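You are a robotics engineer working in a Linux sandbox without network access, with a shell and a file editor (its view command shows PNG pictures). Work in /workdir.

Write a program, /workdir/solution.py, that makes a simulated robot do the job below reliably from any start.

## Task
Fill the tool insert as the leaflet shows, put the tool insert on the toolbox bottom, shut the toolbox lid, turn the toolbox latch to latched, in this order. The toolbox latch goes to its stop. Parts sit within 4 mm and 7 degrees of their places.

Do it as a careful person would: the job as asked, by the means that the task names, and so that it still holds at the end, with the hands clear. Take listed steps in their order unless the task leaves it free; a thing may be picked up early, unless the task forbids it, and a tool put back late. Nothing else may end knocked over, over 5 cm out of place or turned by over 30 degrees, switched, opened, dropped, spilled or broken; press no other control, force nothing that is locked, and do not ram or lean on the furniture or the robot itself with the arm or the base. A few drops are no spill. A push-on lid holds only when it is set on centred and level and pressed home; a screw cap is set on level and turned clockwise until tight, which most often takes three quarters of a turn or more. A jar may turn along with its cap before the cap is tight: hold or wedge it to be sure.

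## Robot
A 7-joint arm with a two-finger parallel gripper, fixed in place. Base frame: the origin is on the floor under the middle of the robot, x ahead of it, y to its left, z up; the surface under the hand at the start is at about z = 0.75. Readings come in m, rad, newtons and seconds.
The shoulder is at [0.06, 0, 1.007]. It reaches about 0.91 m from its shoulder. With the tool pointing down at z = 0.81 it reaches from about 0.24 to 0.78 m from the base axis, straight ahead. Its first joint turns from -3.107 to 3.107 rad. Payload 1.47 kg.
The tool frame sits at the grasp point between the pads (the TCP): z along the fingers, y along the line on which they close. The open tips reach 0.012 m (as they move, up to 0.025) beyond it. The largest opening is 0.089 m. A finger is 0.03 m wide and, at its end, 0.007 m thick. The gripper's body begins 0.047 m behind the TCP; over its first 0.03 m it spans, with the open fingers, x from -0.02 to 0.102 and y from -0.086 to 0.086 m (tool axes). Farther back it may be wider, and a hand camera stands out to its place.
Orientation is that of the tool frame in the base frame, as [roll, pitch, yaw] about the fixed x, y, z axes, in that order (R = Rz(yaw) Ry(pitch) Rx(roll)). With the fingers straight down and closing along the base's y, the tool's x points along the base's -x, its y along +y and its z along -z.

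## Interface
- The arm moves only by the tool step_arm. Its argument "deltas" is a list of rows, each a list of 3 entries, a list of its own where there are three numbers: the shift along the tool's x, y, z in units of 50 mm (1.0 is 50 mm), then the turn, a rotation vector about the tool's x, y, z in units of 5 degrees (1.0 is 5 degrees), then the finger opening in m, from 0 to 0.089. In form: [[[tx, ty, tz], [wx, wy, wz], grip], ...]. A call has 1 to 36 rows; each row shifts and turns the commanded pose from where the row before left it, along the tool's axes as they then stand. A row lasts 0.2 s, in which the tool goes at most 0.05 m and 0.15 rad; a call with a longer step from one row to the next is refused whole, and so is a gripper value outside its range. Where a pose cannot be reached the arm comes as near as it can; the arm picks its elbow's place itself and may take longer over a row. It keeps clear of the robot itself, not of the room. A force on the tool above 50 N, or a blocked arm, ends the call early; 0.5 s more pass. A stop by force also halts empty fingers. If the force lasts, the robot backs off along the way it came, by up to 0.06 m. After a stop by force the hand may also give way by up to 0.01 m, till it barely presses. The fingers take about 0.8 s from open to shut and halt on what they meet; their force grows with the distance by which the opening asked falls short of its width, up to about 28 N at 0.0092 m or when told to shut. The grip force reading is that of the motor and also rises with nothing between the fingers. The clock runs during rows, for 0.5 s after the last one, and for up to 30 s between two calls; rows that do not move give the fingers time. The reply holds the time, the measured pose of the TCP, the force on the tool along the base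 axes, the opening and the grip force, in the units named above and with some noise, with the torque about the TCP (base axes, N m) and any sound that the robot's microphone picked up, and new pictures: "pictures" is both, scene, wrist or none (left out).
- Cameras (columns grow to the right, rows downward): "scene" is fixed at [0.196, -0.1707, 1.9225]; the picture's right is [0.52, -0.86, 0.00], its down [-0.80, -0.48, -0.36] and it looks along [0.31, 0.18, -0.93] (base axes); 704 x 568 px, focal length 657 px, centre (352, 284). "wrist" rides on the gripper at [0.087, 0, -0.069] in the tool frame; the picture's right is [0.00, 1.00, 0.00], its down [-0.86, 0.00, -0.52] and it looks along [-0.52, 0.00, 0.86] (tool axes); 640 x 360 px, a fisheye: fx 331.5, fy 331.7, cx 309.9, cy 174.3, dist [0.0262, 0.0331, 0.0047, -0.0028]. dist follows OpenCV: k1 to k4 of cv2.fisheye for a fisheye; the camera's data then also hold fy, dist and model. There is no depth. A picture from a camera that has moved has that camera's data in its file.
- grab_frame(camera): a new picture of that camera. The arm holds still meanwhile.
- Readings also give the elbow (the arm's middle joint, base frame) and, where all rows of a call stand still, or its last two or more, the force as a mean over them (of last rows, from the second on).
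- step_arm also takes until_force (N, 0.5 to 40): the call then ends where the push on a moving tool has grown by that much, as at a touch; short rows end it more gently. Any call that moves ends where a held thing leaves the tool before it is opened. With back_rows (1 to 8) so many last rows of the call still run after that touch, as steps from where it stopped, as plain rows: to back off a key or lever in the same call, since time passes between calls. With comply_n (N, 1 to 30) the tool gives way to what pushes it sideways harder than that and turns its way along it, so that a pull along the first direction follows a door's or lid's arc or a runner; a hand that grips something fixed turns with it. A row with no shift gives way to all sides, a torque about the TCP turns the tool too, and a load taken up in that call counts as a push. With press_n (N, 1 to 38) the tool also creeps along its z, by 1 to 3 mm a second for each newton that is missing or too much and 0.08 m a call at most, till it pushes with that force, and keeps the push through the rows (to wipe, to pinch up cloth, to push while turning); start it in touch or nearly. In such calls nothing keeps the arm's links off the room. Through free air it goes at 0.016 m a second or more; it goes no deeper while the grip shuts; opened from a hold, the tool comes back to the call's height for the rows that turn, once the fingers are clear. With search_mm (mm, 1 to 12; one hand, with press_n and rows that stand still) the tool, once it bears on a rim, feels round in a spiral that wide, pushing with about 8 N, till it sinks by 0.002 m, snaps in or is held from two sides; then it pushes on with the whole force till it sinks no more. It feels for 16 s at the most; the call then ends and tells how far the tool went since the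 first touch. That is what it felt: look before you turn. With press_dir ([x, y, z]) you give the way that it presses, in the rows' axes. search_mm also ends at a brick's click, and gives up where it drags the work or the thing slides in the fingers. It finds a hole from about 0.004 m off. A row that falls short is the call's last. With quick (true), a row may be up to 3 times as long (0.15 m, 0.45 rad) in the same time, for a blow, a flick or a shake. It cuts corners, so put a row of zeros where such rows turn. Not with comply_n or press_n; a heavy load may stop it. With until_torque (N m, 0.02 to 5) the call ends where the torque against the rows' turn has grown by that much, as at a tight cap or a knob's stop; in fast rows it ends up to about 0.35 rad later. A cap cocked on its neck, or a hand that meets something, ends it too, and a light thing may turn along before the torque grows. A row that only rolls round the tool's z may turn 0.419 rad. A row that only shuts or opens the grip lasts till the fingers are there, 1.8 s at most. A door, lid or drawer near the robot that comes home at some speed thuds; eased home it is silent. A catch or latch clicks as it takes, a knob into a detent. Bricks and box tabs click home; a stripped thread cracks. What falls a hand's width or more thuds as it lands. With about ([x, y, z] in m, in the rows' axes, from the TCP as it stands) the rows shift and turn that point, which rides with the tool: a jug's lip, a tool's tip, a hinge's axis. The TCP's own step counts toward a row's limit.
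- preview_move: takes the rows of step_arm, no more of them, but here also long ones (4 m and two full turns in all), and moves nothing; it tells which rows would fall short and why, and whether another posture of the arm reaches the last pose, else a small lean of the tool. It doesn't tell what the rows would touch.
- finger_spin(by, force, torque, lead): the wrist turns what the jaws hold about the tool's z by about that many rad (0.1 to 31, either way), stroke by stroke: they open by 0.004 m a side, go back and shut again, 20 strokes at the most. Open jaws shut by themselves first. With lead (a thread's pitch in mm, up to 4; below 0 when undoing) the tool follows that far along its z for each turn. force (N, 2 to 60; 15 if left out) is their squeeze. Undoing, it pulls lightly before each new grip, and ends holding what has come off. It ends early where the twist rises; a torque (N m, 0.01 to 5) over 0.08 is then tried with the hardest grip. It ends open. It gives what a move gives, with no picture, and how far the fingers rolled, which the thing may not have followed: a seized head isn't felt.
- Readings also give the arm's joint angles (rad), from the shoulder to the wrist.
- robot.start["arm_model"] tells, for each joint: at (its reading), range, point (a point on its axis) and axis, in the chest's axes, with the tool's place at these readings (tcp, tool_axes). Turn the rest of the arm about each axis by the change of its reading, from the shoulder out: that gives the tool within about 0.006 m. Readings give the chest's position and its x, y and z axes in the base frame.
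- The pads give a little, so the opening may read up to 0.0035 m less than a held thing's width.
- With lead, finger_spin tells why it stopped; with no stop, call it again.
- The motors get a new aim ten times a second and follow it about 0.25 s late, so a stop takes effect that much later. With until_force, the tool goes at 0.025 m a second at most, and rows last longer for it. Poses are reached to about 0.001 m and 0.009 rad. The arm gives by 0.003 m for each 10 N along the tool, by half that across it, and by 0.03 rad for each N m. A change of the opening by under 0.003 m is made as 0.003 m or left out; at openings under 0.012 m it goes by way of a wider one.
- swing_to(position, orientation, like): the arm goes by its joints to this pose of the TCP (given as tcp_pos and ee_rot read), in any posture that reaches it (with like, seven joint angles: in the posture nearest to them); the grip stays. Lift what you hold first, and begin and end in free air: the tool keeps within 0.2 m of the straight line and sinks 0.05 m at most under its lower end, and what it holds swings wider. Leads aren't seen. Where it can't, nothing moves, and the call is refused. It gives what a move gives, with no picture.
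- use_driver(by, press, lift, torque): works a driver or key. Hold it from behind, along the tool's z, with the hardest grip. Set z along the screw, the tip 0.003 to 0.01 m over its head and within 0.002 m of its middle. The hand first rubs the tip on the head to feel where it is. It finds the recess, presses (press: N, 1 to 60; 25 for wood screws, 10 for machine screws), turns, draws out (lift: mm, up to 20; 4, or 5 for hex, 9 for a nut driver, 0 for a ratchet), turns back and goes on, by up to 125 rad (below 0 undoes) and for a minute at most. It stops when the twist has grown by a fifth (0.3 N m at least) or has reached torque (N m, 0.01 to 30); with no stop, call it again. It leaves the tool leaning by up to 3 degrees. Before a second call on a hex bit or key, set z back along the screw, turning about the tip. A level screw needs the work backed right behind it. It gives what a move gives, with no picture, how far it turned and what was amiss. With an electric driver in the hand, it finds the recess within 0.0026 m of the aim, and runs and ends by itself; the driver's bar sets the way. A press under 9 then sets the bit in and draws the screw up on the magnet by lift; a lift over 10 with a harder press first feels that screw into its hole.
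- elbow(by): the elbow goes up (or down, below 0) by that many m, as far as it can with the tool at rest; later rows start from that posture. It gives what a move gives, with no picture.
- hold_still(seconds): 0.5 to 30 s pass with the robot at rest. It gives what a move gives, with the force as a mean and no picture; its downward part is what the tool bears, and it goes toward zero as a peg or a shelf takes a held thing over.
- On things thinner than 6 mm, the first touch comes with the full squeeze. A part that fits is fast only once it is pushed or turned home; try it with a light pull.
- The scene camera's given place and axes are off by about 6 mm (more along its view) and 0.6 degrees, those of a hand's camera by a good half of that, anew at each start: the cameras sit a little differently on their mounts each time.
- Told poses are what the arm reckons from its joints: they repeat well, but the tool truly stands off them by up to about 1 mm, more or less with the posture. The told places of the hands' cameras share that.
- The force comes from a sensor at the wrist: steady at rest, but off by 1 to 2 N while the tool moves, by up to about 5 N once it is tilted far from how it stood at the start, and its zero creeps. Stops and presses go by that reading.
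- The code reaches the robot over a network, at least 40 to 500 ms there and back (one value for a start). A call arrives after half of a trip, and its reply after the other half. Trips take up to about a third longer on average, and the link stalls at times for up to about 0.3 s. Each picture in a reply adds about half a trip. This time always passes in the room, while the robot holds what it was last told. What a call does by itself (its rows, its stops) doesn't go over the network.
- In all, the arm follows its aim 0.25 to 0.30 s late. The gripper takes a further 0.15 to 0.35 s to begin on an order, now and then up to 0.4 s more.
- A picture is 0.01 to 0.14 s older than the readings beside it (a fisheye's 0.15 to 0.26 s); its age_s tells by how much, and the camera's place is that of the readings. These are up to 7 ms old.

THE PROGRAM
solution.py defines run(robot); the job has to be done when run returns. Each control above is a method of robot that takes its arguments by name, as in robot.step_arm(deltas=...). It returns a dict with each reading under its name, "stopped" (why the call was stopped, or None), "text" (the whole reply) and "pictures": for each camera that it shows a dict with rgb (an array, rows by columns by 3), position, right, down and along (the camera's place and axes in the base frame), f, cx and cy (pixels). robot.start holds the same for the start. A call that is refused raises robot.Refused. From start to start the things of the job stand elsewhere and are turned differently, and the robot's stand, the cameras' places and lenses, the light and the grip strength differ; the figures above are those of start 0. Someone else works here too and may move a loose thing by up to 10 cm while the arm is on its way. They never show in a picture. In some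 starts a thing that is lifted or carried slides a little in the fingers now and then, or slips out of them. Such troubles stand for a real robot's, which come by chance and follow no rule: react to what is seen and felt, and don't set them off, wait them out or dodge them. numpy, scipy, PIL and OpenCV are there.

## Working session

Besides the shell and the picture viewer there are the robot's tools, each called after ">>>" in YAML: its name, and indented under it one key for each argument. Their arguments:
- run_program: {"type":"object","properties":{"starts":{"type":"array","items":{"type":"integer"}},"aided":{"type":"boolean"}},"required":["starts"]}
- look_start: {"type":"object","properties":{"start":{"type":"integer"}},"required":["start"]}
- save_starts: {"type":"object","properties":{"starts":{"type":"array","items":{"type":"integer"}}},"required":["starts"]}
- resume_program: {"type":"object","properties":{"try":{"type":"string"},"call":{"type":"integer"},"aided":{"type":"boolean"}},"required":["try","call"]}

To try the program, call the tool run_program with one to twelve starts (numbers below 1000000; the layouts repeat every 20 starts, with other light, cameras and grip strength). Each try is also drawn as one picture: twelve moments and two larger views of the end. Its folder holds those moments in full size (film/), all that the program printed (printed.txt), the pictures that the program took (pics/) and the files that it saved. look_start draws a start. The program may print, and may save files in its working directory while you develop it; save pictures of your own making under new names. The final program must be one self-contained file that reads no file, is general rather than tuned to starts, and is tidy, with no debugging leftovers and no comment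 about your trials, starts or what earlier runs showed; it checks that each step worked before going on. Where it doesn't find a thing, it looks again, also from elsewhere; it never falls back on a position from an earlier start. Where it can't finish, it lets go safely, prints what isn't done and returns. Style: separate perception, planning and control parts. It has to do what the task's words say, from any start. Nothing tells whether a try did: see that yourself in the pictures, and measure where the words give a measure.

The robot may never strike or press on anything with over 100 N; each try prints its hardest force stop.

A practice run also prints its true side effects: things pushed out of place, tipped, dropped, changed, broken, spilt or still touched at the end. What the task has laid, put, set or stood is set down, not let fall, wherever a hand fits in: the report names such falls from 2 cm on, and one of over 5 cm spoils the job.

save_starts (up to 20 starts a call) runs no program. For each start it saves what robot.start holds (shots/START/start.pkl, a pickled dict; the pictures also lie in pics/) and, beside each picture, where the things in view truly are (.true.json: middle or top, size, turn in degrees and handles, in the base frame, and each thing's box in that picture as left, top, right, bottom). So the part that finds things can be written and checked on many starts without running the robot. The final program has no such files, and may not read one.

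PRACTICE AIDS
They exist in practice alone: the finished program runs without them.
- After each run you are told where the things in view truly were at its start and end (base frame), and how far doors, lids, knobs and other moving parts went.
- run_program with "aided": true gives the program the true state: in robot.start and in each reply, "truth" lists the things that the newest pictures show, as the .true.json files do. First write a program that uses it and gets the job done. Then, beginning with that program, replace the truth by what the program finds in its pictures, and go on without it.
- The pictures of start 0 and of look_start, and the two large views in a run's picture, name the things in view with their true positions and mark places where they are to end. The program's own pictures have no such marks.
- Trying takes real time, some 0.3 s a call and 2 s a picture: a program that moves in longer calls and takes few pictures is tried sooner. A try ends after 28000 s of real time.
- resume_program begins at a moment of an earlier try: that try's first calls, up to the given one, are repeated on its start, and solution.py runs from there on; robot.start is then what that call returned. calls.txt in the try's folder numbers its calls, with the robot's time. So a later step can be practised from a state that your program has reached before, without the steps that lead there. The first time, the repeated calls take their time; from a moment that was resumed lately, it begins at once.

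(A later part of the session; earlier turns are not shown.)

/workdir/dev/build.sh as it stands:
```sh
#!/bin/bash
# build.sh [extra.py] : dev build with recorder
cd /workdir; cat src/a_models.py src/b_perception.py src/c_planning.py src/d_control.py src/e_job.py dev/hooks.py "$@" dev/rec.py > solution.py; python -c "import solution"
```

>>> run_program:
  starts: [200,201,202,203,204,205,206,207,208,209,210,211]

```text
start 200: the program ran to its end; ended at 979 s after 355 calls; force stops 0; side effects: none; picture: runs/032_start200/film.png
truly, at the start (base frame, m): tool insert middle [0.482, 0.04, 0.782], turned -17.0 degrees; big cross-head screwdriver middle [0.495, -0.257, 0.76], turned -97.0 degrees; mains tester screwdriver middle [0.589, -0.204, 0.756], turned -58.0 degrees; slim flat screwdriver middle [0.622, -0.36, 0.755], turned -75.0 degrees; slim cross-head screwdriver middle [0.499, -0.47, 0.755], turned 47.0 degrees; red wrench socket middle [0.681, 0.008, 0.771], turned 12.0 degrees; yellow wrench socket middle [0.667, 0.046, 0.771], turned 28.0 degrees; green wrench socket middle [0.698, -0.041, 0.771], turned -90.0 degrees; white wrench socket middle [0.642, -0.041, 0.771], turned -90.0 degrees; purple wrench socket middle [0.718, 0.011, 0.771], turned 109.0 degrees; pink wrench socket middle [0.642, 0.005, 0.771], turned -90.0 degrees; toolbox bottom top [0.545, 0.333, 0.754], turned -106.0 degrees; toolbox lid middle [0.685, 0.293, 0.897], turned to 120.0 degrees (shut 0.0, open 120.0); toolbox latch middle [0.481, 0.35, 0.81], turned to 160.0 degrees (shut 0.0, open 160.0)
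truly, at the end (base frame, m): toolbox lid middle [0.554, 0.328, 0.871], turned to -0.0 degrees (shut 0.0, open 120.0); toolbox latch middle [0.476, 0.351, 0.846], turned to -0.0 degrees (shut 0.0, open 160.0); toolbox handle middle [0.582, 0.32, 0.88], turned to -0.0 degrees (shut 0.0, open 90.0); toolbox middle [0.551, 0.329, 0.797], turned -106.0 degrees
truly, parts that move: toolbox lid turns from 0 (shut) to 120 (open) degrees: 120 at the start, -0 to 120 on the way, -0 at the end; toolbox latch turns from 0 (shut) to 160 (open) degrees: 160 at the start, -0 to 160 on the way, -0 at the end; right tray link turns from 0 (shut) to 120 (open) degrees: 120 at the start, -0 to 120 on the way, -0 at the end; toolbox tray turns from 0 (shut) to 120 (open) degrees: 120 at the start, -0 to 120 on the way, -0 at the end; tester flag label turns from 0 (shut) to 170 (open) degrees: 4 at the start, -5.6 to 4.1 on the way, -5.2 at the end; left tray link turns from 0 (shut) to 120 (open) degrees: 120 at the start, -0 to 120 on the way, -0 at the end; toolbox handle turns from 0 (shut) to 90 (open) degrees: -0 at the start, -0 to -0 on the way, -0 at the end
Done.

start 201: the program ran to its end; ended at 969 s after 359 calls; force stops 0; side effects: none; picture: runs/032_start201/film.png
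truly, at the start (base frame, m): tool insert middle [0.536, 0.012, 0.782], turned -178.0 degrees; big cross-head screwdriver middle [0.523, -0.176, 0.76], turned -62.0 degrees; mains tester screwdriver middle [0.656, -0.22, 0.756], turned -82.0 degrees; slim flat screwdriver middle [0.566, -0.32, 0.755], turned 44.0 degrees; slim cross-head screwdriver middle [0.546, -0.402, 0.755], turned 54.0 degrees; red wrench socket middle [0.732, 0.046, 0.771], turned 34.0 degrees; yellow wrench socket middle [0.763, 0.054, 0.771], turned -146.0 degrees; green wrench socket middle [0.748, 0.009, 0.771], turned -90.0 degrees; white wrench socket middle [0.692, 0.009, 0.771], turned -90.0 degrees; purple wrench socket middle [0.719, 0.094, 0.771], turned 119.0 degrees; pink wrench socket middle [0.692, 0.055, 0.771], turned -90.0 degrees; toolbox bottom top [0.608, 0.371, 0.754], turned -79.0 degrees; toolbox lid middle [0.751, 0.4, 0.897], turned to 120.0 degrees (shut 0.0, open 120.0); toolbox latch middle [0.543, 0.358, 0.81], turned to 160.0 degrees (shut 0.0, open 160.0)
truly, at the end (base frame, m): toolbox lid middle [0.621, 0.379, 0.871], turned to -0.0 degrees (shut 0.0, open 120.0); toolbox latch middle [0.541, 0.363, 0.846], turned to -0.0 degrees (shut 0.0, open 160.0); toolbox handle middle [0.649, 0.384, 0.88], turned to -0.0 degrees (shut 0.0, open 90.0); toolbox middle [0.618, 0.378, 0.797], turned -79.0 degrees
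truly, parts that move: toolbox lid turns from 0 (shut) to 120 (open) degrees: 120 at the start, -0 to 120 on the way, -0 at the end; toolbox latch turns from 0 (shut) to 160 (open) degrees: 160 at the start, -0 to 160 on the way, -0 at the end; right tray link turns from 0 (shut) to 120 (open) degrees: 120 at the start, -0 to 120 on the way, -0 at the end; toolbox tray turns from 0 (shut) to 120 (open) degrees: 120 at the start, -0 to 120 on the way, -0 at the end; tester flag label turns from 0 (shut) to 170 (open) degrees: 4 at the start, -4.2 to 4.1 on the way, -3.8 at the end; left tray link turns from 0 (shut) to 120 (open) degrees: 120 at the start, -0 to 120 on the way, -0 at the end; toolbox handle turns from 0 (shut) to 90 (open) degrees: -0 at the start, -0 to -0 on the way, -0 at the end
Done.

start 202: the program ran to its end; ended at 1143 s after 464 calls; force stops 0; side effects: none; picture: runs/032_start202/film.png
truly, at the start (base frame, m): tool insert middle [0.527, 0.045, 0.782], turned 90.0 degrees; big cross-head screwdriver middle [0.502, -0.182, 0.76], turned -93.0 degrees; mains tester screwdriver middle [0.574, -0.19, 0.756], turned -73.0 degrees; slim flat screwdriver middle [0.459, -0.279, 0.755], turned 94.0 degrees; slim cross-head screwdriver middle [0.585, -0.398, 0.755], turned 35.0 degrees; red wrench socket middle [0.698, 0.055, 0.771], turned -90.0 degrees; yellow wrench socket middle [0.656, 0.046, 0.771], turned -173.0 degrees; green wrench socket middle [0.719, 0.009, 0.771], turned 134.0 degrees; white wrench socket middle [0.623, 0.022, 0.771], turned -10.0 degrees; purple wrench socket middle [0.74, 0.102, 0.758], turned 91.0 degrees; pink wrench socket middle [0.673, 0.085, 0.771], turned 21.0 degrees; toolbox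 bottom top [0.589, 0.385, 0.754], turned -100.0 degrees; toolbox lid middle [0.732, 0.359, 0.897], turned to 120.0 degrees (shut 0.0, open 120.0); toolbox latch middle [0.524, 0.396, 0.81], turned to 160.0 degrees (shut 0.0, open 160.0)
truly, at the end (base frame, m): tool insert middle [0.526, 0.044, 0.782], turned 90.0 degrees; big cross-head screwdriver middle [0.559, 0.014, 0.77], turned 90.0 degrees; mains tester screwdriver middle [0.529, 0.024, 0.769], turned -90.0 degrees; slim flat screwdriver middle [0.508, 0.001, 0.768], turned 90.0 degrees; slim cross-head screwdriver middle [0.486, 0.024, 0.768], turned -90.0 degrees; red wrench socket middle [0.492, 0.113, 0.766], turned 147.0 degrees; yellow wrench socket middle [0.526, 0.113, 0.766], turned 140.0 degrees; green wrench socket middle [0.558, 0.113, 0.766], turned 75.0 degrees; white wrench socket middle [0.623, 0.022, 0.771], turned -10.0 degrees; purple wrench socket middle [0.55, 0.232, 0.758], turned -139.0 degrees; pink wrench socket middle [0.558, 0.143, 0.766], turned -114.0 degrees; toolbox bottom top [0.589, 0.385, 0.754], turned -100.0 degrees; toolbox lid middle [0.732, 0.359, 0.897], turned to 120.0 degrees (shut 0.0, open 120.0); toolbox latch middle [0.524, 0.396, 0.81], turned to 160.0 degrees (shut 0.0, open 160.0); right tray link middle [0.618, 0.247, 0.851], turned to 120.0 degrees (shut 0.0, open 120.0); toolbox middle [0.596, 0.383, 0.797], turned -100.0 degrees
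truly, parts that move: toolbox lid turns from 0 (shut) to 120 (open) degrees: 120 at the start, 120 to 120 on the way, 120 at the end; toolbox latch turns from 0 (shut) to 160 (open) degrees: 160 at the start, 160 to 160 on the way, 160 at the end; right tray link turns from 0 (shut) to 120 (open) degrees: 120 at the start, 120 to 120 on the way, 120 at the end; toolbox tray turns from 0 (shut) to 120 (open) degrees: 120 at the start, 120 to 120 on the way, 120 at the end; tester flag label turns from 0 (shut) to 170 (open) degrees: 4 at the start, -8 to 4.1 on the way, -7.9 at the end
Setback: the yellow socket slipped out of the fingers
Setback: the yellow socket slipped out of the fingers
Setback: the purple socket slipped out of the fingers
Setback: the fingers have no room
Setback: the fingers have no room
Setback: the fingers have no room
Setback: the fingers have no room
Setback: the fingers have no room
Setback: the fingers have no room
Setback: the fingers have no room
Setback: the fingers have no room
Setback: the fingers have no room
Setback: the fingers have no room
Setback: the fingers have no room
Setback: the fingers have no room
Setback: the fingers have no room
Setback: the fingers have no room
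Setback: the fingers have no room
Setback: the fingers have no room
Setback: the fingers have no room
Not done: filling the tool insert, putting the insert into the toolbox, shutting the lid, latching the toolbox (the fingers have no room).

start 203: the program ran to its end; ended at 933 s after 352 calls; force stops 0; side effects: none; picture: runs/032_start203/film.png
truly, at the start (base frame, m): tool insert middle [0.483, 0.042, 0.782], turned -57.0 degrees; big cross-head screwdriver middle [0.461, -0.176, 0.76], turned -68.0 degrees; mains tester screwdriver middle [0.545, -0.186, 0.756], turned -84.0 degrees; slim flat screwdriver middle [0.45, -0.411, 0.755], turned 95.0 degrees; slim cross-head screwdriver middle [0.611, -0.429, 0.755], turned 17.0 degrees; red wrench socket middle [0.698, 0.005, 0.771], turned -90.0 degrees; yellow wrench socket middle [0.642, 0.051, 0.771], turned -90.0 degrees; green wrench socket middle [0.667, -0.004, 0.771], turned -146.0 degrees; white wrench socket middle [0.655, -0.042, 0.771], turned -169.0 degrees; purple wrench socket middle [0.693, 0.036, 0.771], turned -134.0 degrees; pink wrench socket middle [0.627, 0.012, 0.771], turned -157.0 degrees; toolbox bottom top [0.551, 0.337, 0.754], turned -74.0 degrees; toolbox lid middle [0.691, 0.377, 0.897], turned to 120.0 degrees (shut 0.0, open 120.0); toolbox latch middle [0.487, 0.319, 0.81], turned to 160.0 degrees (shut 0.0, open 160.0)
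truly, at the end (base frame, m): toolbox lid middle [0.564, 0.341, 0.871], turned to -0.0 degrees (shut 0.0, open 120.0); toolbox latch middle [0.486, 0.319, 0.846], turned to -0.0 degrees (shut 0.0, open 160.0); toolbox handle middle [0.592, 0.349, 0.88], turned to -0.0 degrees (shut 0.0, open 90.0); toolbox middle [0.561, 0.34, 0.797], turned -74.0 degrees
truly, parts that move: toolbox lid turns from 0 (shut) to 120 (open) degrees: 120 at the start, -0 to 120 on the way, -0 at the end; toolbox latch turns from 0 (shut) to 160 (open) degrees: 160 at the start, -0 to 160 on the way, -0 at the end; right tray link turns from 0 (shut) to 120 (open) degrees: 120 at the start, 120 to 120 on the way, 120 at the end; toolbox tray turns from 0 (shut) to 120 (open) degrees: 120 at the start, -0 to 120 on the way, -0 at the end; tester flag label turns from 0 (shut) to 170 (open) degrees: 4 at the start, -2.5 to 4.1 on the way, -2.4 at the end; left tray link turns from 0 (shut) to 120 (open) degrees: 120 at the start, -0 to 120 on the way, -0 at the end; toolbox handle turns from 0 (shut) to 90 (open) degrees: -0 at the start, -0 to -0 on the way, -0 at the end
Done.

start 204: the program ran to its end; ended at 1034 s after 382 calls; force stops 0; side effects: none; picture: runs/032_start204/film.png
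truly, at the start (base frame, m): tool insert middle [0.484, -0.34, 0.782], turned -129.0 degrees; big cross-head screwdriver middle [0.28, -0.447, 0.76], turned -100.0 degrees; mains tester screwdriver middle [0.435, -0.524, 0.756], turned -133.0 degrees; slim flat screwdriver middle [0.321, -0.581, 0.755], turned 49.0 degrees; slim cross-head screwdriver middle [0.123, -0.643, 0.755], turned -34.0 degrees; red wrench socket middle [0.603, -0.455, 0.771], turned -135.0 degrees; yellow wrench socket middle [0.586, -0.37, 0.771], turned -71.0 degrees; green wrench socket middle [0.571, -0.487, 0.771], turned -135.0 degrees; white wrench socket middle [0.552, -0.463, 0.771], turned 27.0 degrees; purple wrench socket middle [0.586, -0.428, 0.771], turned 139.0 degrees; pink wrench socket middle [0.547, -0.404, 0.771], turned 140.0 degrees; toolbox bottom top [0.731, -0.155, 0.754], turned -136.0 degrees; toolbox lid middle [0.833, -0.26, 0.897], turned to 120.0 degrees (shut 0.0, open 120.0); toolbox latch middle [0.685, -0.108, 0.81], turned to 160.0 degrees (shut 0.0, open 160.0)
truly, at the end (base frame, m): toolbox lid middle [0.742, -0.166, 0.871], turned to -0.0 degrees (shut 0.0, open 120.0); toolbox latch middle [0.686, -0.106, 0.846], turned to -0.0 degrees (shut 0.0, open 160.0); toolbox handle middle [0.761, -0.187, 0.88], turned to -0.0 degrees (shut 0.0, open 90.0); toolbox middle [0.739, -0.163, 0.797], turned -137.0 degrees
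truly, parts that move: toolbox lid turns from 0 (shut) to 120 (open) degrees: 120 at the start, -0 to 120 on the way, -0 at the end; toolbox latch turns from 0 (shut) to 160 (open) degrees: 160 at the start, -0 to 160 on the way, -0 at the end; right tray link turns from 0 (shut) to 120 (open) degrees: 120 at the start, 120 to 120 on the way, 120 at the end; toolbox tray turns from 0 (shut) to 120 (open) degrees: 120 at the start, -0 to 120 on the way, -0 at the end; tester flag label turns from 0 (shut) to 170 (open) degrees: 4 at the start, -2.6 to 4.1 on the way, -2.4 at the end; left tray link turns from 0 (shut) to 120 (open) degrees: 120 at the start, -0 to 120 on the way, -0 at the end; toolbox handle turns from 0 (shut) to 90 (open) degrees: -0 at the start, -0 to -0 on the way, -0 at the end
Done.

start 205: the program ran to its end; ended at 975 s after 368 calls; force stops 0; side effects: none; picture: runs/032_start205/film.png
truly, at the start (base frame, m): tool insert middle [0.48, 0.031, 0.782], turned 5.0 degrees; big cross-head screwdriver middle [0.479, -0.205, 0.76], turned -80.0 degrees; mains tester screwdriver middle [0.62, -0.146, 0.756], turned -68.0 degrees; slim flat screwdriver middle [0.605, -0.352, 0.755], turned 45.0 degrees; slim cross-head screwdriver middle [0.537, -0.455, 0.755], turned 44.0 degrees; red wrench socket middle [0.698, 0.005, 0.771], turned -90.0 degrees; yellow wrench socket middle [0.657, 0.037, 0.771], turned -95.0 degrees; green wrench socket middle [0.698, -0.041, 0.771], turned -90.0 degrees; white wrench socket middle [0.642, -0.041, 0.771], turned -90.0 degrees; purple wrench socket middle [0.698, 0.051, 0.771], turned -90.0 degrees; pink wrench socket middle [0.642, 0.005, 0.771], turned -90.0 degrees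; toolbox bottom top [0.565, 0.289, 0.754], turned -96.0 degrees; toolbox lid middle [0.71, 0.275, 0.897], turned to 120.0 degrees (shut 0.0, open 120.0); toolbox latch middle [0.499, 0.296, 0.81], turned to 160.0 degrees (shut 0.0, open 160.0); right tray link middle [0.605, 0.155, 0.851], turned to 120.0 degrees (shut 0.0, open 120.0); tester flag label middle [0.608, -0.17, 0.754], turned to 4.0 degrees (shut 0.0, open 170.0)
truly, at the end (base frame, m): toolbox lid middle [0.575, 0.287, 0.871], turned to -0.0 degrees (shut 0.0, open 120.0); toolbox latch middle [0.494, 0.294, 0.846], turned to -0.0 degrees (shut 0.0, open 160.0); toolbox handle middle [0.604, 0.284, 0.88], turned to -0.0 degrees (shut 0.0, open 90.0); toolbox middle [0.572, 0.287, 0.797], turned -95.0 degrees
truly, parts that move: toolbox lid turns from 0 (shut) to 120 (open) degrees: 120 at the start, -0 to 120 on the way, -0 at the end; toolbox latch turns from 0 (shut) to 160 (open) degrees: 160 at the start, -0 to 160 on the way, -0 at the end; right tray link turns from 0 (shut) to 120 (open) degrees: 120 at the start, -0 to 120 on the way, -0 at the end; tester flag label turns from 0 (shut) to 170 (open) degrees: 4 at the start, -3.2 to 4.1 on the way, -3 at the end; toolbox tray turns from 0 (shut) to 120 (open) degrees: 120 at the start, -0 to 120 on the way, -0 at the end; left tray link turns from 0 (shut) to 120 (open) degrees: 120 at the start, 120 to 120 on the way, 120 at the end; toolbox handle turns from 0 (shut) to 90 (open) degrees: -0 at the start, -0 to -0 on the way, -0 at the end
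Done.

start 206: the program ran to its end; ended at 1015 s after 398 calls; force stops 0; side effects: none; picture: runs/032_start206/film.png
truly, at the start (base frame, m): tool insert middle [0.529, 0.008, 0.782], turned -83.0 degrees; big cross-head screwdriver middle [0.491, -0.21, 0.76], turned -78.0 degrees; mains tester screwdriver middle [0.619, -0.248, 0.756], turned -73.0 degrees; slim flat screwdriver middle [0.489, -0.421, 0.755], turned 45.0 degrees; slim cross-head screwdriver middle [0.631, -0.493, 0.755], turned 39.0 degrees; red wrench socket middle [0.698, 0.005, 0.771], turned -90.0 degrees; yellow wrench socket middle [0.642, 0.051, 0.771], turned -90.0 degrees; green wrench socket middle [0.698, -0.041, 0.771], turned -90.0 degrees; white wrench socket middle [0.631, -0.039, 0.771], turned -110.0 degrees; purple wrench socket middle [0.698, 0.051, 0.771], turned -90.0 degrees; pink wrench socket middle [0.642, 0.005, 0.771], turned -90.0 degrees; toolbox bottom top [0.566, 0.331, 0.754], turned -63.0 degrees; toolbox lid middle [0.696, 0.398, 0.897], turned to 120.0 degrees (shut 0.0, open 120.0); toolbox latch middle [0.507, 0.301, 0.81], turned to 160.0 degrees (shut 0.0, open 160.0); left tray link middle [0.553, 0.471, 0.851], turned to 120.0 degrees (shut 0.0, open 120.0); toolbox tray middle [0.648, 0.378, 0.866], turned to 120.0 degrees (shut 0.0, open 120.0)
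truly, at the end (base frame, m): toolbox lid middle [0.578, 0.34, 0.871], turned to -0.0 degrees (shut 0.0, open 120.0); toolbox latch middle [0.505, 0.304, 0.846], turned to -0.0 degrees (shut 0.0, open 160.0); toolbox handle middle [0.604, 0.353, 0.88], turned to -0.0 degrees (shut 0.0, open 90.0); toolbox middle [0.575, 0.339, 0.797], turned -63.0 degrees
truly, parts that move: toolbox lid turns from 0 (shut) to 120 (open) degrees: 120 at the start, -0 to 120 on the way, -0 at the end; toolbox latch turns from 0 (shut) to 160 (open) degrees: 160 at the start, -0 to 160 on the way, -0 at the end; left tray link turns from 0 (shut) to 120 (open) degrees: 120 at the start, 120 to 120 on the way, 120 at the end; toolbox tray turns from 0 (shut) to 120 (open) degrees: 120 at the start, -0 to 120 on the way, -0 at the end; right tray link turns from 0 (shut) to 120 (open) degrees: 120 at the start, -0 to 120 on the way, -0 at the end; tester flag label turns from 0 (shut) to 170 (open) degrees: 4 at the start, -7.7 to 4.1 on the way, -7.2 at the end; toolbox handle turns from 0 (shut) to 90 (open) degrees: -0 at the start, -0 to -0 on the way, -0 at the end
Setback: the pink socket slipped out of the fingers
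Done.

start 207: the program ran to its end; ended at 1276 s after 503 calls; force stops 0; side effects: none; picture: runs/032_start207/film.png
truly, at the start (base frame, m): tool insert middle [0.596, -0.009, 0.782], turned -92.0 degrees; big cross-head screwdriver middle [0.515, -0.226, 0.76], turned -79.0 degrees; mains tester screwdriver middle [0.664, -0.268, 0.756], turned -40.0 degrees; slim flat screwdriver middle [0.535, -0.403, 0.755], turned 77.0 degrees; slim cross-head screwdriver middle [0.674, -0.452, 0.755], turned 71.0 degrees; red wrench socket middle [0.763, -0.005, 0.771], turned -124.0 degrees; yellow wrench socket middle [0.692, 0.051, 0.771], turned -90.0 degrees; green wrench socket middle [0.748, -0.041, 0.771], turned -90.0 degrees; white wrench socket middle [0.692, -0.041, 0.771], turned -90.0 degrees; purple wrench socket middle [0.748, 0.051, 0.771], turned -90.0 degrees; pink wrench socket middle [0.706, 0.021, 0.771], turned -3.0 degrees; toolbox bottom top [0.627, 0.292, 0.754], turned -107.0 degrees; toolbox lid middle [0.767, 0.251, 0.897], turned to 120.0 degrees (shut 0.0, open 120.0); toolbox latch middle [0.564, 0.311, 0.81], turned to 160.0 degrees (shut 0.0, open 160.0)
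truly, at the end (base frame, m): toolbox lid middle [0.639, 0.292, 0.871], turned to -0.0 degrees (shut 0.0, open 120.0); toolbox latch middle [0.562, 0.316, 0.846], turned to -0.0 degrees (shut 0.0, open 160.0); toolbox handle middle [0.667, 0.283, 0.88], turned to -0.0 degrees (shut 0.0, open 90.0); toolbox middle [0.636, 0.293, 0.797], turned -107.0 degrees
truly, parts that move: toolbox lid turns from 0 (shut) to 120 (open) degrees: 120 at the start, -0 to 120 on the way, -0 at the end; toolbox latch turns from 0 (shut) to 160 (open) degrees: 160 at the start, -0 to 160 on the way, -0 at the end; right tray link turns from 0 (shut) to 120 (open) degrees: 120 at the start, -0 to 120 on the way, -0 at the end; toolbox tray turns from 0 (shut) to 120 (open) degrees: 120 at the start, -0 to 120 on the way, -0 at the end; tester flag label turns from 0 (shut) to 170 (open) degrees: 4 at the start, -2.8 to 4.1 on the way, -2.3 at the end; left tray link turns from 0 (shut) to 120 (open) degrees: 120 at the start, 120 to 120 on the way, 120 at the end; toolbox handle turns from 0 (shut) to 90 (open) degrees: -0 at the start, -0 to -0 on the way, -0 at the end
Setback: the fingers didn't get hold of the slim cross-head screwdriver
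Setback: the slim cross-head screwdriver slipped out of the fingers
Setback: the slim cross-head screwdriver slipped out of the fingers
Setback: the slim cross-head screwdriver slipped out of the fingers
Setback: the slim cross-head screwdriver slipped out of the fingers
Setback: the slim cross-head screwdriver slipped out of the fingers
Done.

start 208: the program ran to its end; ended at 1025 s after 381 calls; force stops 0; side effects: none; picture: runs/032_start208/film.png
truly, at the start (base frame, m): tool insert middle [0.507, 0.008, 0.782], turned 70.0 degrees; big cross-head screwdriver middle [0.482, -0.221, 0.76], turned -68.0 degrees; mains tester screwdriver middle [0.618, -0.229, 0.756], turned -28.0 degrees; slim flat screwdriver middle [0.523, -0.359, 0.755], turned 173.0 degrees; slim cross-head screwdriver middle [0.515, -0.453, 0.755], turned 25.0 degrees; red wrench socket middle [0.717, -0.012, 0.771], turned 11.0 degrees; yellow wrench socket middle [0.672, 0.014, 0.771], turned 174.0 degrees; green wrench socket middle [0.63, 0.054, 0.771], turned -55.0 degrees; white wrench socket middle [0.642, -0.041, 0.771], turned -90.0 degrees; purple wrench socket middle [0.698, 0.051, 0.771], turned -90.0 degrees; pink wrench socket middle [0.642, 0.005, 0.771], turned -90.0 degrees; toolbox bottom top [0.548, 0.338, 0.754], turned -68.0 degrees; toolbox lid middle [0.683, 0.393, 0.897], turned to 120.0 degrees (shut 0.0, open 120.0); toolbox latch middle [0.487, 0.312, 0.81], turned to 160.0 degrees (shut 0.0, open 160.0); tester flag label middle [0.625, -0.255, 0.754], turned to 4.0 degrees (shut 0.0, open 170.0)
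truly, at the end (base frame, m): toolbox lid middle [0.565, 0.342, 0.871], turned to -0.0 degrees (shut 0.0, open 120.0); toolbox latch middle [0.49, 0.311, 0.846], turned to -0.0 degrees (shut 0.0, open 160.0); toolbox handle middle [0.592, 0.353, 0.88], turned to -0.0 degrees (shut 0.0, open 90.0); toolbox middle [0.562, 0.341, 0.797], turned -67.0 degrees; socket board middle [0.67, 0.005, 0.754], turned -90.0 degrees
truly, parts that move: toolbox lid turns from 0 (shut) to 120 (open) degrees: 120 at the start, -0 to 120 on the way, -0 at the end; toolbox latch turns from 0 (shut) to 160 (open) degrees: 160 at the start, -0 to 160 on the way, -0 at the end; tester flag label turns from 0 (shut) to 170 (open) degrees: 4 at the start, -6.1 to 4.1 on the way, -5.7 at the end; right tray link turns from 0 (shut) to 120 (open) degrees: 120 at the start, 120 to 120 on the way, 120 at the end; toolbox tray turns from 0 (shut) to 120 (open) degrees: 120 at the start, -0 to 120 on the way, -0 at the end; left tray link turns from 0 (shut) to 120 (open) degrees: 120 at the start, -0 to 120 on the way, -0 at the end; toolbox handle turns from 0 (shut) to 90 (open) degrees: -0 at the start, -0 to -0 on the way, -0 at the end
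Done.

start 209: the program ran to its end; ended at 1071 s after 376 calls; force stops 0; side effects: none; picture: runs/032_start209/film.png
truly, at the start (base frame, m): tool insert middle [0.578, -0.099, 0.782], turned -83.0 degrees; big cross-head screwdriver middle [0.538, -0.32, 0.76], turned -72.0 degrees; mains tester screwdriver middle [0.627, -0.327, 0.756], turned -76.0 degrees; slim flat screwdriver middle [0.587, -0.49, 0.755], turned 89.0 degrees; slim cross-head screwdriver middle [0.538, -0.539, 0.755], turned 71.0 degrees; red wrench socket middle [0.749, -0.086, 0.771], turned -116.0 degrees; yellow wrench socket middle [0.692, -0.049, 0.771], turned -90.0 degrees; green wrench socket middle [0.748, -0.141, 0.771], turned -90.0 degrees; white wrench socket middle [0.692, -0.141, 0.771], turned -90.0 degrees; purple wrench socket middle [0.748, -0.049, 0.771], turned -90.0 degrees; pink wrench socket middle [0.692, -0.095, 0.771], turned -90.0 degrees; toolbox bottom top [0.633, 0.23, 0.754], turned -118.0 degrees; toolbox lid middle [0.761, 0.16, 0.897], turned to 120.0 degrees (shut 0.0, open 120.0); toolbox latch middle [0.574, 0.261, 0.81], turned to 160.0 degrees (shut 0.0, open 160.0); right tray link middle [0.617, 0.09, 0.851], turned to 120.0 degrees (shut 0.0, open 120.0)
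truly, at the end (base frame, m): toolbox lid middle [0.641, 0.223, 0.871], turned to -0.0 degrees (shut 0.0, open 120.0); toolbox latch middle [0.569, 0.261, 0.846], turned to -0.0 degrees (shut 0.0, open 160.0); toolbox handle middle [0.666, 0.209, 0.88], turned to -0.0 degrees (shut 0.0, open 90.0); toolbox middle [0.638, 0.224, 0.797], turned -118.0 degrees
truly, parts that move: toolbox lid turns from 0 (shut) to 120 (open) degrees: 120 at the start, -0 to 120 on the way, -0 at the end; toolbox latch turns from 0 (shut) to 160 (open) degrees: 160 at the start, -0 to 160 on the way, -0 at the end; right tray link turns from 0 (shut) to 120 (open) degrees: 120 at the start, -0 to 120 on the way, -0 at the end; toolbox tray turns from 0 (shut) to 120 (open) degrees: 120 at the start, -0 to 120 on the way, -0 at the end; tester flag label turns from 0 (shut) to 170 (open) degrees: 4 at the start, -4.1 to 4.1 on the way, -3.6 at the end; toolbox handle turns from 0 (shut) to 90 (open) degrees: 0.1 at the start, -0 to 0.1 on the way, -0 at the end; left tray link turns from 0 (shut) to 120 (open) degrees: 120 at the start, 120 to 120 on the way, 120 at the end
Done.

start 210: the program ran to its end; ended at 1065 s after 363 calls; force stops 0; side effects: none; picture: runs/032_start210/film.png
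truly, at the start (base frame, m): tool insert middle [0.577, -0.005, 0.782], turned -100.0 degrees; big cross-head screwdriver middle [0.501, -0.235, 0.76], turned -103.0 degrees; mains tester screwdriver middle [0.659, -0.266, 0.756], turned -40.0 degrees; slim flat screwdriver middle [0.633, -0.424, 0.755], turned 92.0 degrees; slim cross-head screwdriver middle [0.573, -0.522, 0.755], turned 13.0 degrees; red wrench socket middle [0.732, -0.055, 0.771], turned -55.0 degrees; yellow wrench socket middle [0.672, -0.008, 0.771], turned -118.0 degrees; green wrench socket middle [0.719, -0.015, 0.771], turned 6.0 degrees; white wrench socket middle [0.766, -0.056, 0.771], turned 16.0 degrees; purple wrench socket middle [0.748, 0.001, 0.771], turned -90.0 degrees; pink wrench socket middle [0.692, -0.045, 0.771], turned -90.0 degrees; toolbox bottom top [0.63, 0.291, 0.754], turned -99.0 degrees; toolbox lid middle [0.775, 0.269, 0.897], turned to 120.0 degrees (shut 0.0, open 120.0); toolbox latch middle [0.565, 0.301, 0.81], turned to 160.0 degrees (shut 0.0, open 160.0); right tray link middle [0.663, 0.154, 0.851], turned to 120.0 degrees (shut 0.0, open 120.0); toolbox tray middle [0.724, 0.281, 0.866], turned to 120.0 degrees (shut 0.0, open 120.0)
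truly, at the end (base frame, m): toolbox lid middle [0.642, 0.292, 0.871], turned to -0.0 degrees (shut 0.0, open 120.0); toolbox latch middle [0.562, 0.306, 0.846], turned to -0.0 degrees (shut 0.0, open 160.0); toolbox handle middle [0.67, 0.287, 0.88], turned to -0.0 degrees (shut 0.0, open 90.0); toolbox middle [0.639, 0.293, 0.797], turned -99.0 degrees
truly, parts that move: toolbox lid turns from 0 (shut) to 120 (open) degrees: 120 at the start, -0 to 120 on the way, -0 at the end; toolbox latch turns from 0 (shut) to 160 (open) degrees: 160 at the start, -0 to 160 on the way, -0 at the end; right tray link turns from 0 (shut) to 120 (open) degrees: 120 at the start, -0 to 120 on the way, -0 at the end; toolbox tray turns from 0 (shut) to 120 (open) degrees: 120 at the start, -0 to 120 on the way, -0 at the end; tester flag label turns from 0 (shut) to 170 (open) degrees: 4 at the start, -6.9 to 4.1 on the way, -6.5 at the end; left tray link turns from 0 (shut) to 120 (open) degrees: 120 at the start, -0 to 120 on the way, -0 at the end; toolbox handle turns from 0 (shut) to 90 (open) degrees: -0 at the start, -0 to -0 on the way, -0 at the end
Done.

start 211: the program ran to its end; ended at 1049 s after 417 calls; force stops 0; side effects: none; picture: runs/032_start211/film.png
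truly, at the start (base frame, m): tool insert middle [0.525, 0.104, 0.782], turned -84.0 degrees; big cross-head screwdriver middle [0.464, -0.12, 0.76], turned -72.0 degrees; mains tester screwdriver middle [0.605, -0.098, 0.756], turned -32.0 degrees; slim flat screwdriver middle [0.611, -0.269, 0.755], turned 93.0 degrees; slim cross-head screwdriver middle [0.611, -0.385, 0.755], turned 12.0 degrees; red wrench socket middle [0.698, 0.105, 0.771], turned -90.0 degrees; yellow wrench socket middle [0.642, 0.151, 0.771], turned -90.0 degrees; green wrench socket middle [0.687, 0.07, 0.771], turned -72.0 degrees; white wrench socket middle [0.642, 0.059, 0.771], turned -90.0 degrees; purple wrench socket middle [0.698, 0.151, 0.771], turned -90.0 degrees; pink wrench socket middle [0.642, 0.105, 0.771], turned -90.0 degrees; toolbox bottom top [0.559, 0.421, 0.754], turned -114.0 degrees; toolbox lid middle [0.693, 0.363, 0.897], turned to 120.0 degrees (shut 0.0, open 120.0); toolbox latch middle [0.498, 0.448, 0.81], turned to 160.0 degrees (shut 0.0, open 160.0)
truly, at the end (base frame, m): toolbox lid middle [0.572, 0.412, 0.871], turned to -0.0 degrees (shut 0.0, open 120.0); toolbox latch middle [0.498, 0.445, 0.846], turned to -0.0 degrees (shut 0.0, open 160.0); toolbox handle middle [0.598, 0.4, 0.88], turned to -0.0 degrees (shut 0.0, open 90.0); toolbox middle [0.569, 0.413, 0.797], turned -114.0 degrees
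truly, parts that move: toolbox lid turns from 0 (shut) to 120 (open) degrees: 120 at the start, -0 to 120 on the way, -0 at the end; toolbox latch turns from 0 (shut) to 160 (open) degrees: 160 at the start, -0 to 160 on the way, -0 at the end; right tray link turns from 0 (shut) to 120 (open) degrees: 120 at the start, 120 to 120 on the way, 120 at the end; toolbox tray turns from 0 (shut) to 120 (open) degrees: 120 at the start, -0 to 120 on the way, -0 at the end; tester flag label turns from 0 (shut) to 170 (open) degrees: 4 at the start, -2.4 to 4.1 on the way, -2.4 at the end; left tray link turns from 0 (shut) to 120 (open) degrees: 120 at the start, -0 to 120 on the way, -0 at the end; toolbox handle turns from 0 (shut) to 90 (open) degrees: 0.1 at the start, -0 to 0.1 on the way, -0 at the end
Done.
```

View /workdir/runs/032_start202/film.png

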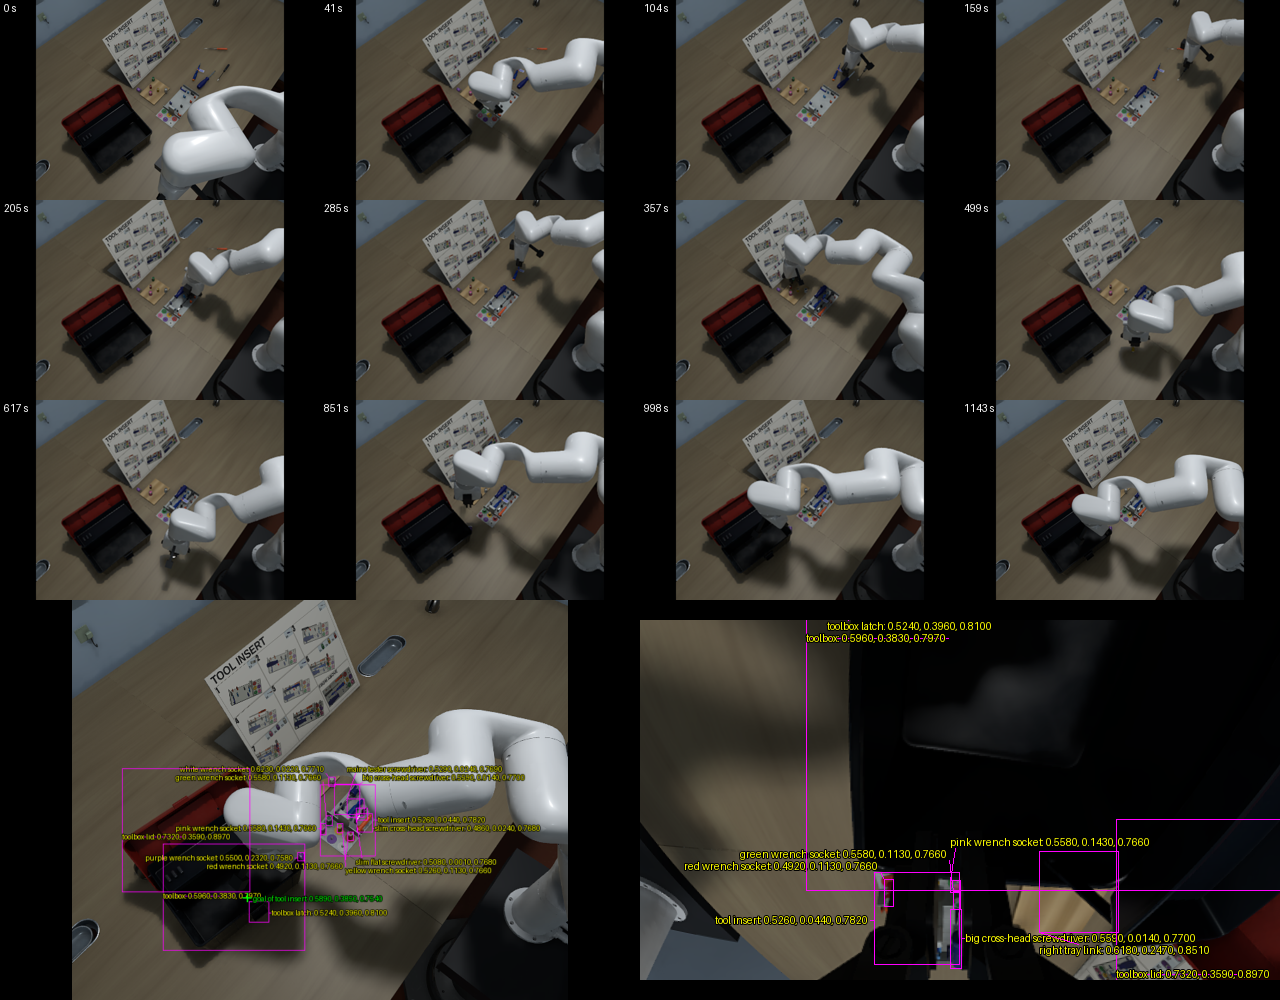

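```bash
cd /workdir; cp solution.py /workdir/dev/final_032.py; cp -r src src_032; ls runs/032_start207 runs/032_start207/film; ls runs/032_start207/pics | head -5; ls runs/032_start207/pics | wc -l; sed -n 70,200p runs/032_start207/calls.txt | cut -c1-110 | head -20
```

```text
runs/032_start207:
calls.txt
film
film.png
pics
printed.txt
solution.py

runs/032_start207/film:
00_0s.png
01_37s.png
02_103s.png
03_147s.png
04_213s.png
05_305s.png
06_428s.png
07_593s.png
08_820s.png
09_960s.png
10_1126s.png
11_1276s.png
000_scene.json
000_scene.png
000_wrist.json
000_wrist.png
002_wrist.json
320
70 184.0 s swing_to
71 185.2 s step_arm
72 188.6 s step_arm
73 189.8 s step_arm
74 192.6 s step_arm
75 198.4 s step_arm
76 200.2 s step_arm
77 203.3 s step_arm
78 204.6 s step_arm
79 206.6 s swing_to
80 207.9 s step_arm
81 213.2 s swing_to
82 214.5 s step_arm
83 216.9 s step_arm
84 222.0 s swing_to
85 223.2 s step_arm
86 226.4 s step_arm
87 227.6 s step_arm
88 231.8 s step_arm
89 233.8 s step_arm
```

```bash
cd /workdir; dev/build.sh
```

```text
(no output)
```

>>> run_program:
  starts: [207,202]
  aided: true

```text
start 207: the program ran to its end; ended at 1154 s after 451 calls; force stops 0; side effects: none; picture: runs/033_start207/film.png
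truly, at the start (base frame, m): tool insert middle [0.596, -0.009, 0.782], turned -92.0 degrees; big cross-head screwdriver middle [0.515, -0.226, 0.76], turned -79.0 degrees; mains tester screwdriver middle [0.664, -0.268, 0.756], turned -40.0 degrees; slim flat screwdriver middle [0.535, -0.403, 0.755], turned 77.0 degrees; slim cross-head screwdriver middle [0.674, -0.452, 0.755], turned 71.0 degrees; red wrench socket middle [0.763, -0.005, 0.771], turned -124.0 degrees; yellow wrench socket middle [0.692, 0.051, 0.771], turned -90.0 degrees; green wrench socket middle [0.748, -0.041, 0.771], turned -90.0 degrees; white wrench socket middle [0.692, -0.041, 0.771], turned -90.0 degrees; purple wrench socket middle [0.748, 0.051, 0.771], turned -90.0 degrees; pink wrench socket middle [0.706, 0.021, 0.771], turned -3.0 degrees; toolbox bottom top [0.627, 0.292, 0.754], turned -107.0 degrees; toolbox lid middle [0.767, 0.251, 0.897], turned to 120.0 degrees (shut 0.0, open 120.0); toolbox latch middle [0.564, 0.311, 0.81], turned to 160.0 degrees (shut 0.0, open 160.0)
truly, at the end (base frame, m): toolbox lid middle [0.639, 0.292, 0.871], turned to -0.0 degrees (shut 0.0, open 120.0); toolbox latch middle [0.561, 0.317, 0.846], turned to -0.0 degrees (shut 0.0, open 160.0); toolbox handle middle [0.667, 0.283, 0.88], turned to -0.0 degrees (shut 0.0, open 90.0); toolbox middle [0.636, 0.293, 0.797], turned -107.0 degrees
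truly, parts that move: toolbox lid turns from 0 (shut) to 120 (open) degrees: 120 at the start, -0 to 120 on the way, -0 at the end; toolbox latch turns from 0 (shut) to 160 (open) degrees: 160 at the start, -0 to 160 on the way, -0 at the end; right tray link turns from 0 (shut) to 120 (open) degrees: 120 at the start, -0 to 120 on the way, -0 at the end; toolbox tray turns from 0 (shut) to 120 (open) degrees: 120 at the start, -0 to 120 on the way, -0 at the end; tester flag label turns from 0 (shut) to 170 (open) degrees: 4 at the start, -2.5 to 4.1 on the way, -2.3 at the end; left tray link turns from 0 (shut) to 120 (open) degrees: 120 at the start, 120 to 120 on the way, 120 at the end; toolbox handle turns from 0 (shut) to 90 (open) degrees: -0 at the start, -0 to -0 on the way, -0 at the end
Setback: the slim cross-head screwdriver slipped out of the fingers
Setback: the fingers didn't get hold of the slim cross-head screwdriver
Setback: the slim cross-head screwdriver slipped out of the fingers
Setback: the white socket slipped out of the fingers
Done.

start 202: the program ran to its end; ended at 1599 s after 626 calls; force stops 0; side effects: none; picture: runs/033_start202/film.png
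truly, at the start (base frame, m): tool insert middle [0.527, 0.045, 0.782], turned 90.0 degrees; big cross-head screwdriver middle [0.502, -0.182, 0.76], turned -93.0 degrees; mains tester screwdriver middle [0.574, -0.19, 0.756], turned -73.0 degrees; slim flat screwdriver middle [0.459, -0.279, 0.755], turned 94.0 degrees; slim cross-head screwdriver middle [0.585, -0.398, 0.755], turned 35.0 degrees; red wrench socket middle [0.698, 0.055, 0.771], turned -90.0 degrees; yellow wrench socket middle [0.656, 0.046, 0.771], turned -173.0 degrees; green wrench socket middle [0.719, 0.009, 0.771], turned 134.0 degrees; white wrench socket middle [0.623, 0.022, 0.771], turned -10.0 degrees; purple wrench socket middle [0.74, 0.102, 0.758], turned 91.0 degrees; pink wrench socket middle [0.673, 0.085, 0.771], turned 21.0 degrees; toolbox bottom top [0.589, 0.385, 0.754], turned -100.0 degrees; toolbox lid middle [0.732, 0.359, 0.897], turned to 120.0 degrees (shut 0.0, open 120.0); toolbox latch middle [0.524, 0.396, 0.81], turned to 160.0 degrees (shut 0.0, open 160.0)
truly, at the end (base frame, m): toolbox lid middle [0.6, 0.382, 0.871], turned to -0.0 degrees (shut 0.0, open 120.0); toolbox latch middle [0.52, 0.396, 0.846], turned to -0.0 degrees (shut 0.0, open 160.0); toolbox handle middle [0.629, 0.377, 0.88], turned to -0.0 degrees (shut 0.0, open 90.0); toolbox middle [0.597, 0.382, 0.797], turned -100.0 degrees
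truly, parts that move: toolbox lid turns from 0 (shut) to 120 (open) degrees: 120 at the start, -0 to 120 on the way, -0 at the end; toolbox latch turns from 0 (shut) to 160 (open) degrees: 160 at the start, -0 to 160 on the way, -0 at the end; right tray link turns from 0 (shut) to 120 (open) degrees: 120 at the start, -0 to 120 on the way, -0 at the end; toolbox tray turns from 0 (shut) to 120 (open) degrees: 120 at the start, -0 to 120 on the way, -0 at the end; tester flag label turns from 0 (shut) to 170 (open) degrees: 4 at the start, -2.9 to 4.1 on the way, -2.5 at the end; left tray link turns from 0 (shut) to 120 (open) degrees: 120 at the start, 120 to 120 on the way, 120 at the end; slotted screw turns from 0 (shut) to 1080 (open) degrees: 1080 at the start, 1080 to 1080 on the way, 1080 at the end; toolbox handle turns from 0 (shut) to 90 (open) degrees: -0 at the start, -0 to -0 on the way, -0 at the end
Setback: the purple socket slipped out of the fingers
Setback: the purple socket slipped out of the fingers
Setback: the purple socket can't be found
Setback: the purple socket can't be found
Done.
```

```bash
cd /workdir; cat dev/flow.sh; for r in 207 202; do tr -d '\r' < runs/033_start$r/printed.txt | wc -l; ls runs/033_start$r | tr '\n' ' '; dev/flow.sh 033_start$r 40 2500 | cut -c1-2200; echo; done
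```

```text
#!/bin/bash
# flow.sh RUN [from] : the run's steps on one line
grep -E '^(==|!!|DROP|Not)' runs/$1/p.txt | grep -v -E '== (find|back_off)' | awk -v f=${2:-0} '{ if (match($0,/@[0-9]+/)) n=substr($0,RSTART+1,RLENGTH-1)+0; if (n>=f) printf "%s | ", $0} END{print ""}' | sed 's/== //g; s/socket//g; s/screwdriver/sd/g; s/SETBACK the//g; s/ out of the fingers//g; s/ on its way//g; s/  */ /g' | cut -c1-${3:-1800}
5
calls.txt film film.png log.pkl p.txt pics printed.txt solution.py put @43 big cross-head sd | seat slim flat sd @54 | take slim flat sd @60 | put @69 slim flat sd | seat slim cross-head sd @80 | take slim cross-head sd @84 | !! slim cross-head sd slipped @93 | seat slim cross-head sd @95 | take slim cross-head sd @99 | !! fingers didn't get hold of the slim cross-head sd @106 | seat slim cross-head sd @108 | take slim cross-head sd @112 | !! slim cross-head sd slipped @121 | seat slim cross-head sd @123 | take slim cross-head sd @127 | put @136 slim cross-head sd | seat mains tester @145 | take mains tester @151 | put @160 mains tester | seat green @171 | take green @177 | put @186 green | seat yellow @197 | take yellow @205 | put @214 yellow | seat red @225 | take red @231 | put @242 red | seat pink @253 | take pink @257 | put @266 pink | seat purple @277 | take purple @285 | put @295 purple | seat white @306 | take white @312 | put @321 white | !! white slipped @322 | seat white @324 | take white @328 | put @337 white | stow_insert @358 | fill_insert @363 | take tool insert @374 | put @383 tool insert | shut_lid @395 | lead open toolbox @399 | turn_latch @414 | lead shut toolbox @418 | lead shut toolbox @436 | 

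5
calls.txt film film.png log.pkl p.txt pics printed.txt solution.py seat slim flat sd @48 | take slim flat sd @52 | put @61 slim flat sd | seat slim cross-head sd @70 | take slim cross-head sd @74 | put @83 slim cross-head sd | seat mains tester @92 | take mains tester @96 | put @105 mains tester | seat green @114 | take green @118 | put @127 green | seat yellow @136 | take yellow @140 | put @149 yellow | seat red @158 | take red @164 | put @173 red | seat pink @184 | take pink @190 | put @199 pink | seat purple @208 | take purple @216 | put @227 purple | seat purple @237 | take purple @241 | put @252 purple | !! purple slipped @257 | seat purple @259 | take purple @263 | put @272 purple | !! purple slipped @274 | seat purple @275 | !! purple can't be found @327 | seat purple @327 | !! purple can't be found @380 | seat purple @380 | take red @388 | put @397 red | seat purple @405 | take purple @412 | put @421 purple | seat purple @431 | take purple @435 | put @445 purple | seat purple @455 | take purple @459 | put @468 purple | seat white @479 | take white @485 | put @494 white | seat red @505 | take red @511 | put @520 red | stow_insert @539 | fill_insert @543 | take tool insert @551 | put @560 tool insert | shut_lid @571 | lead open toolbox @575 | turn_latch @590 | lead shut toolbox @594 | lead shut toolbox @612 | 
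```

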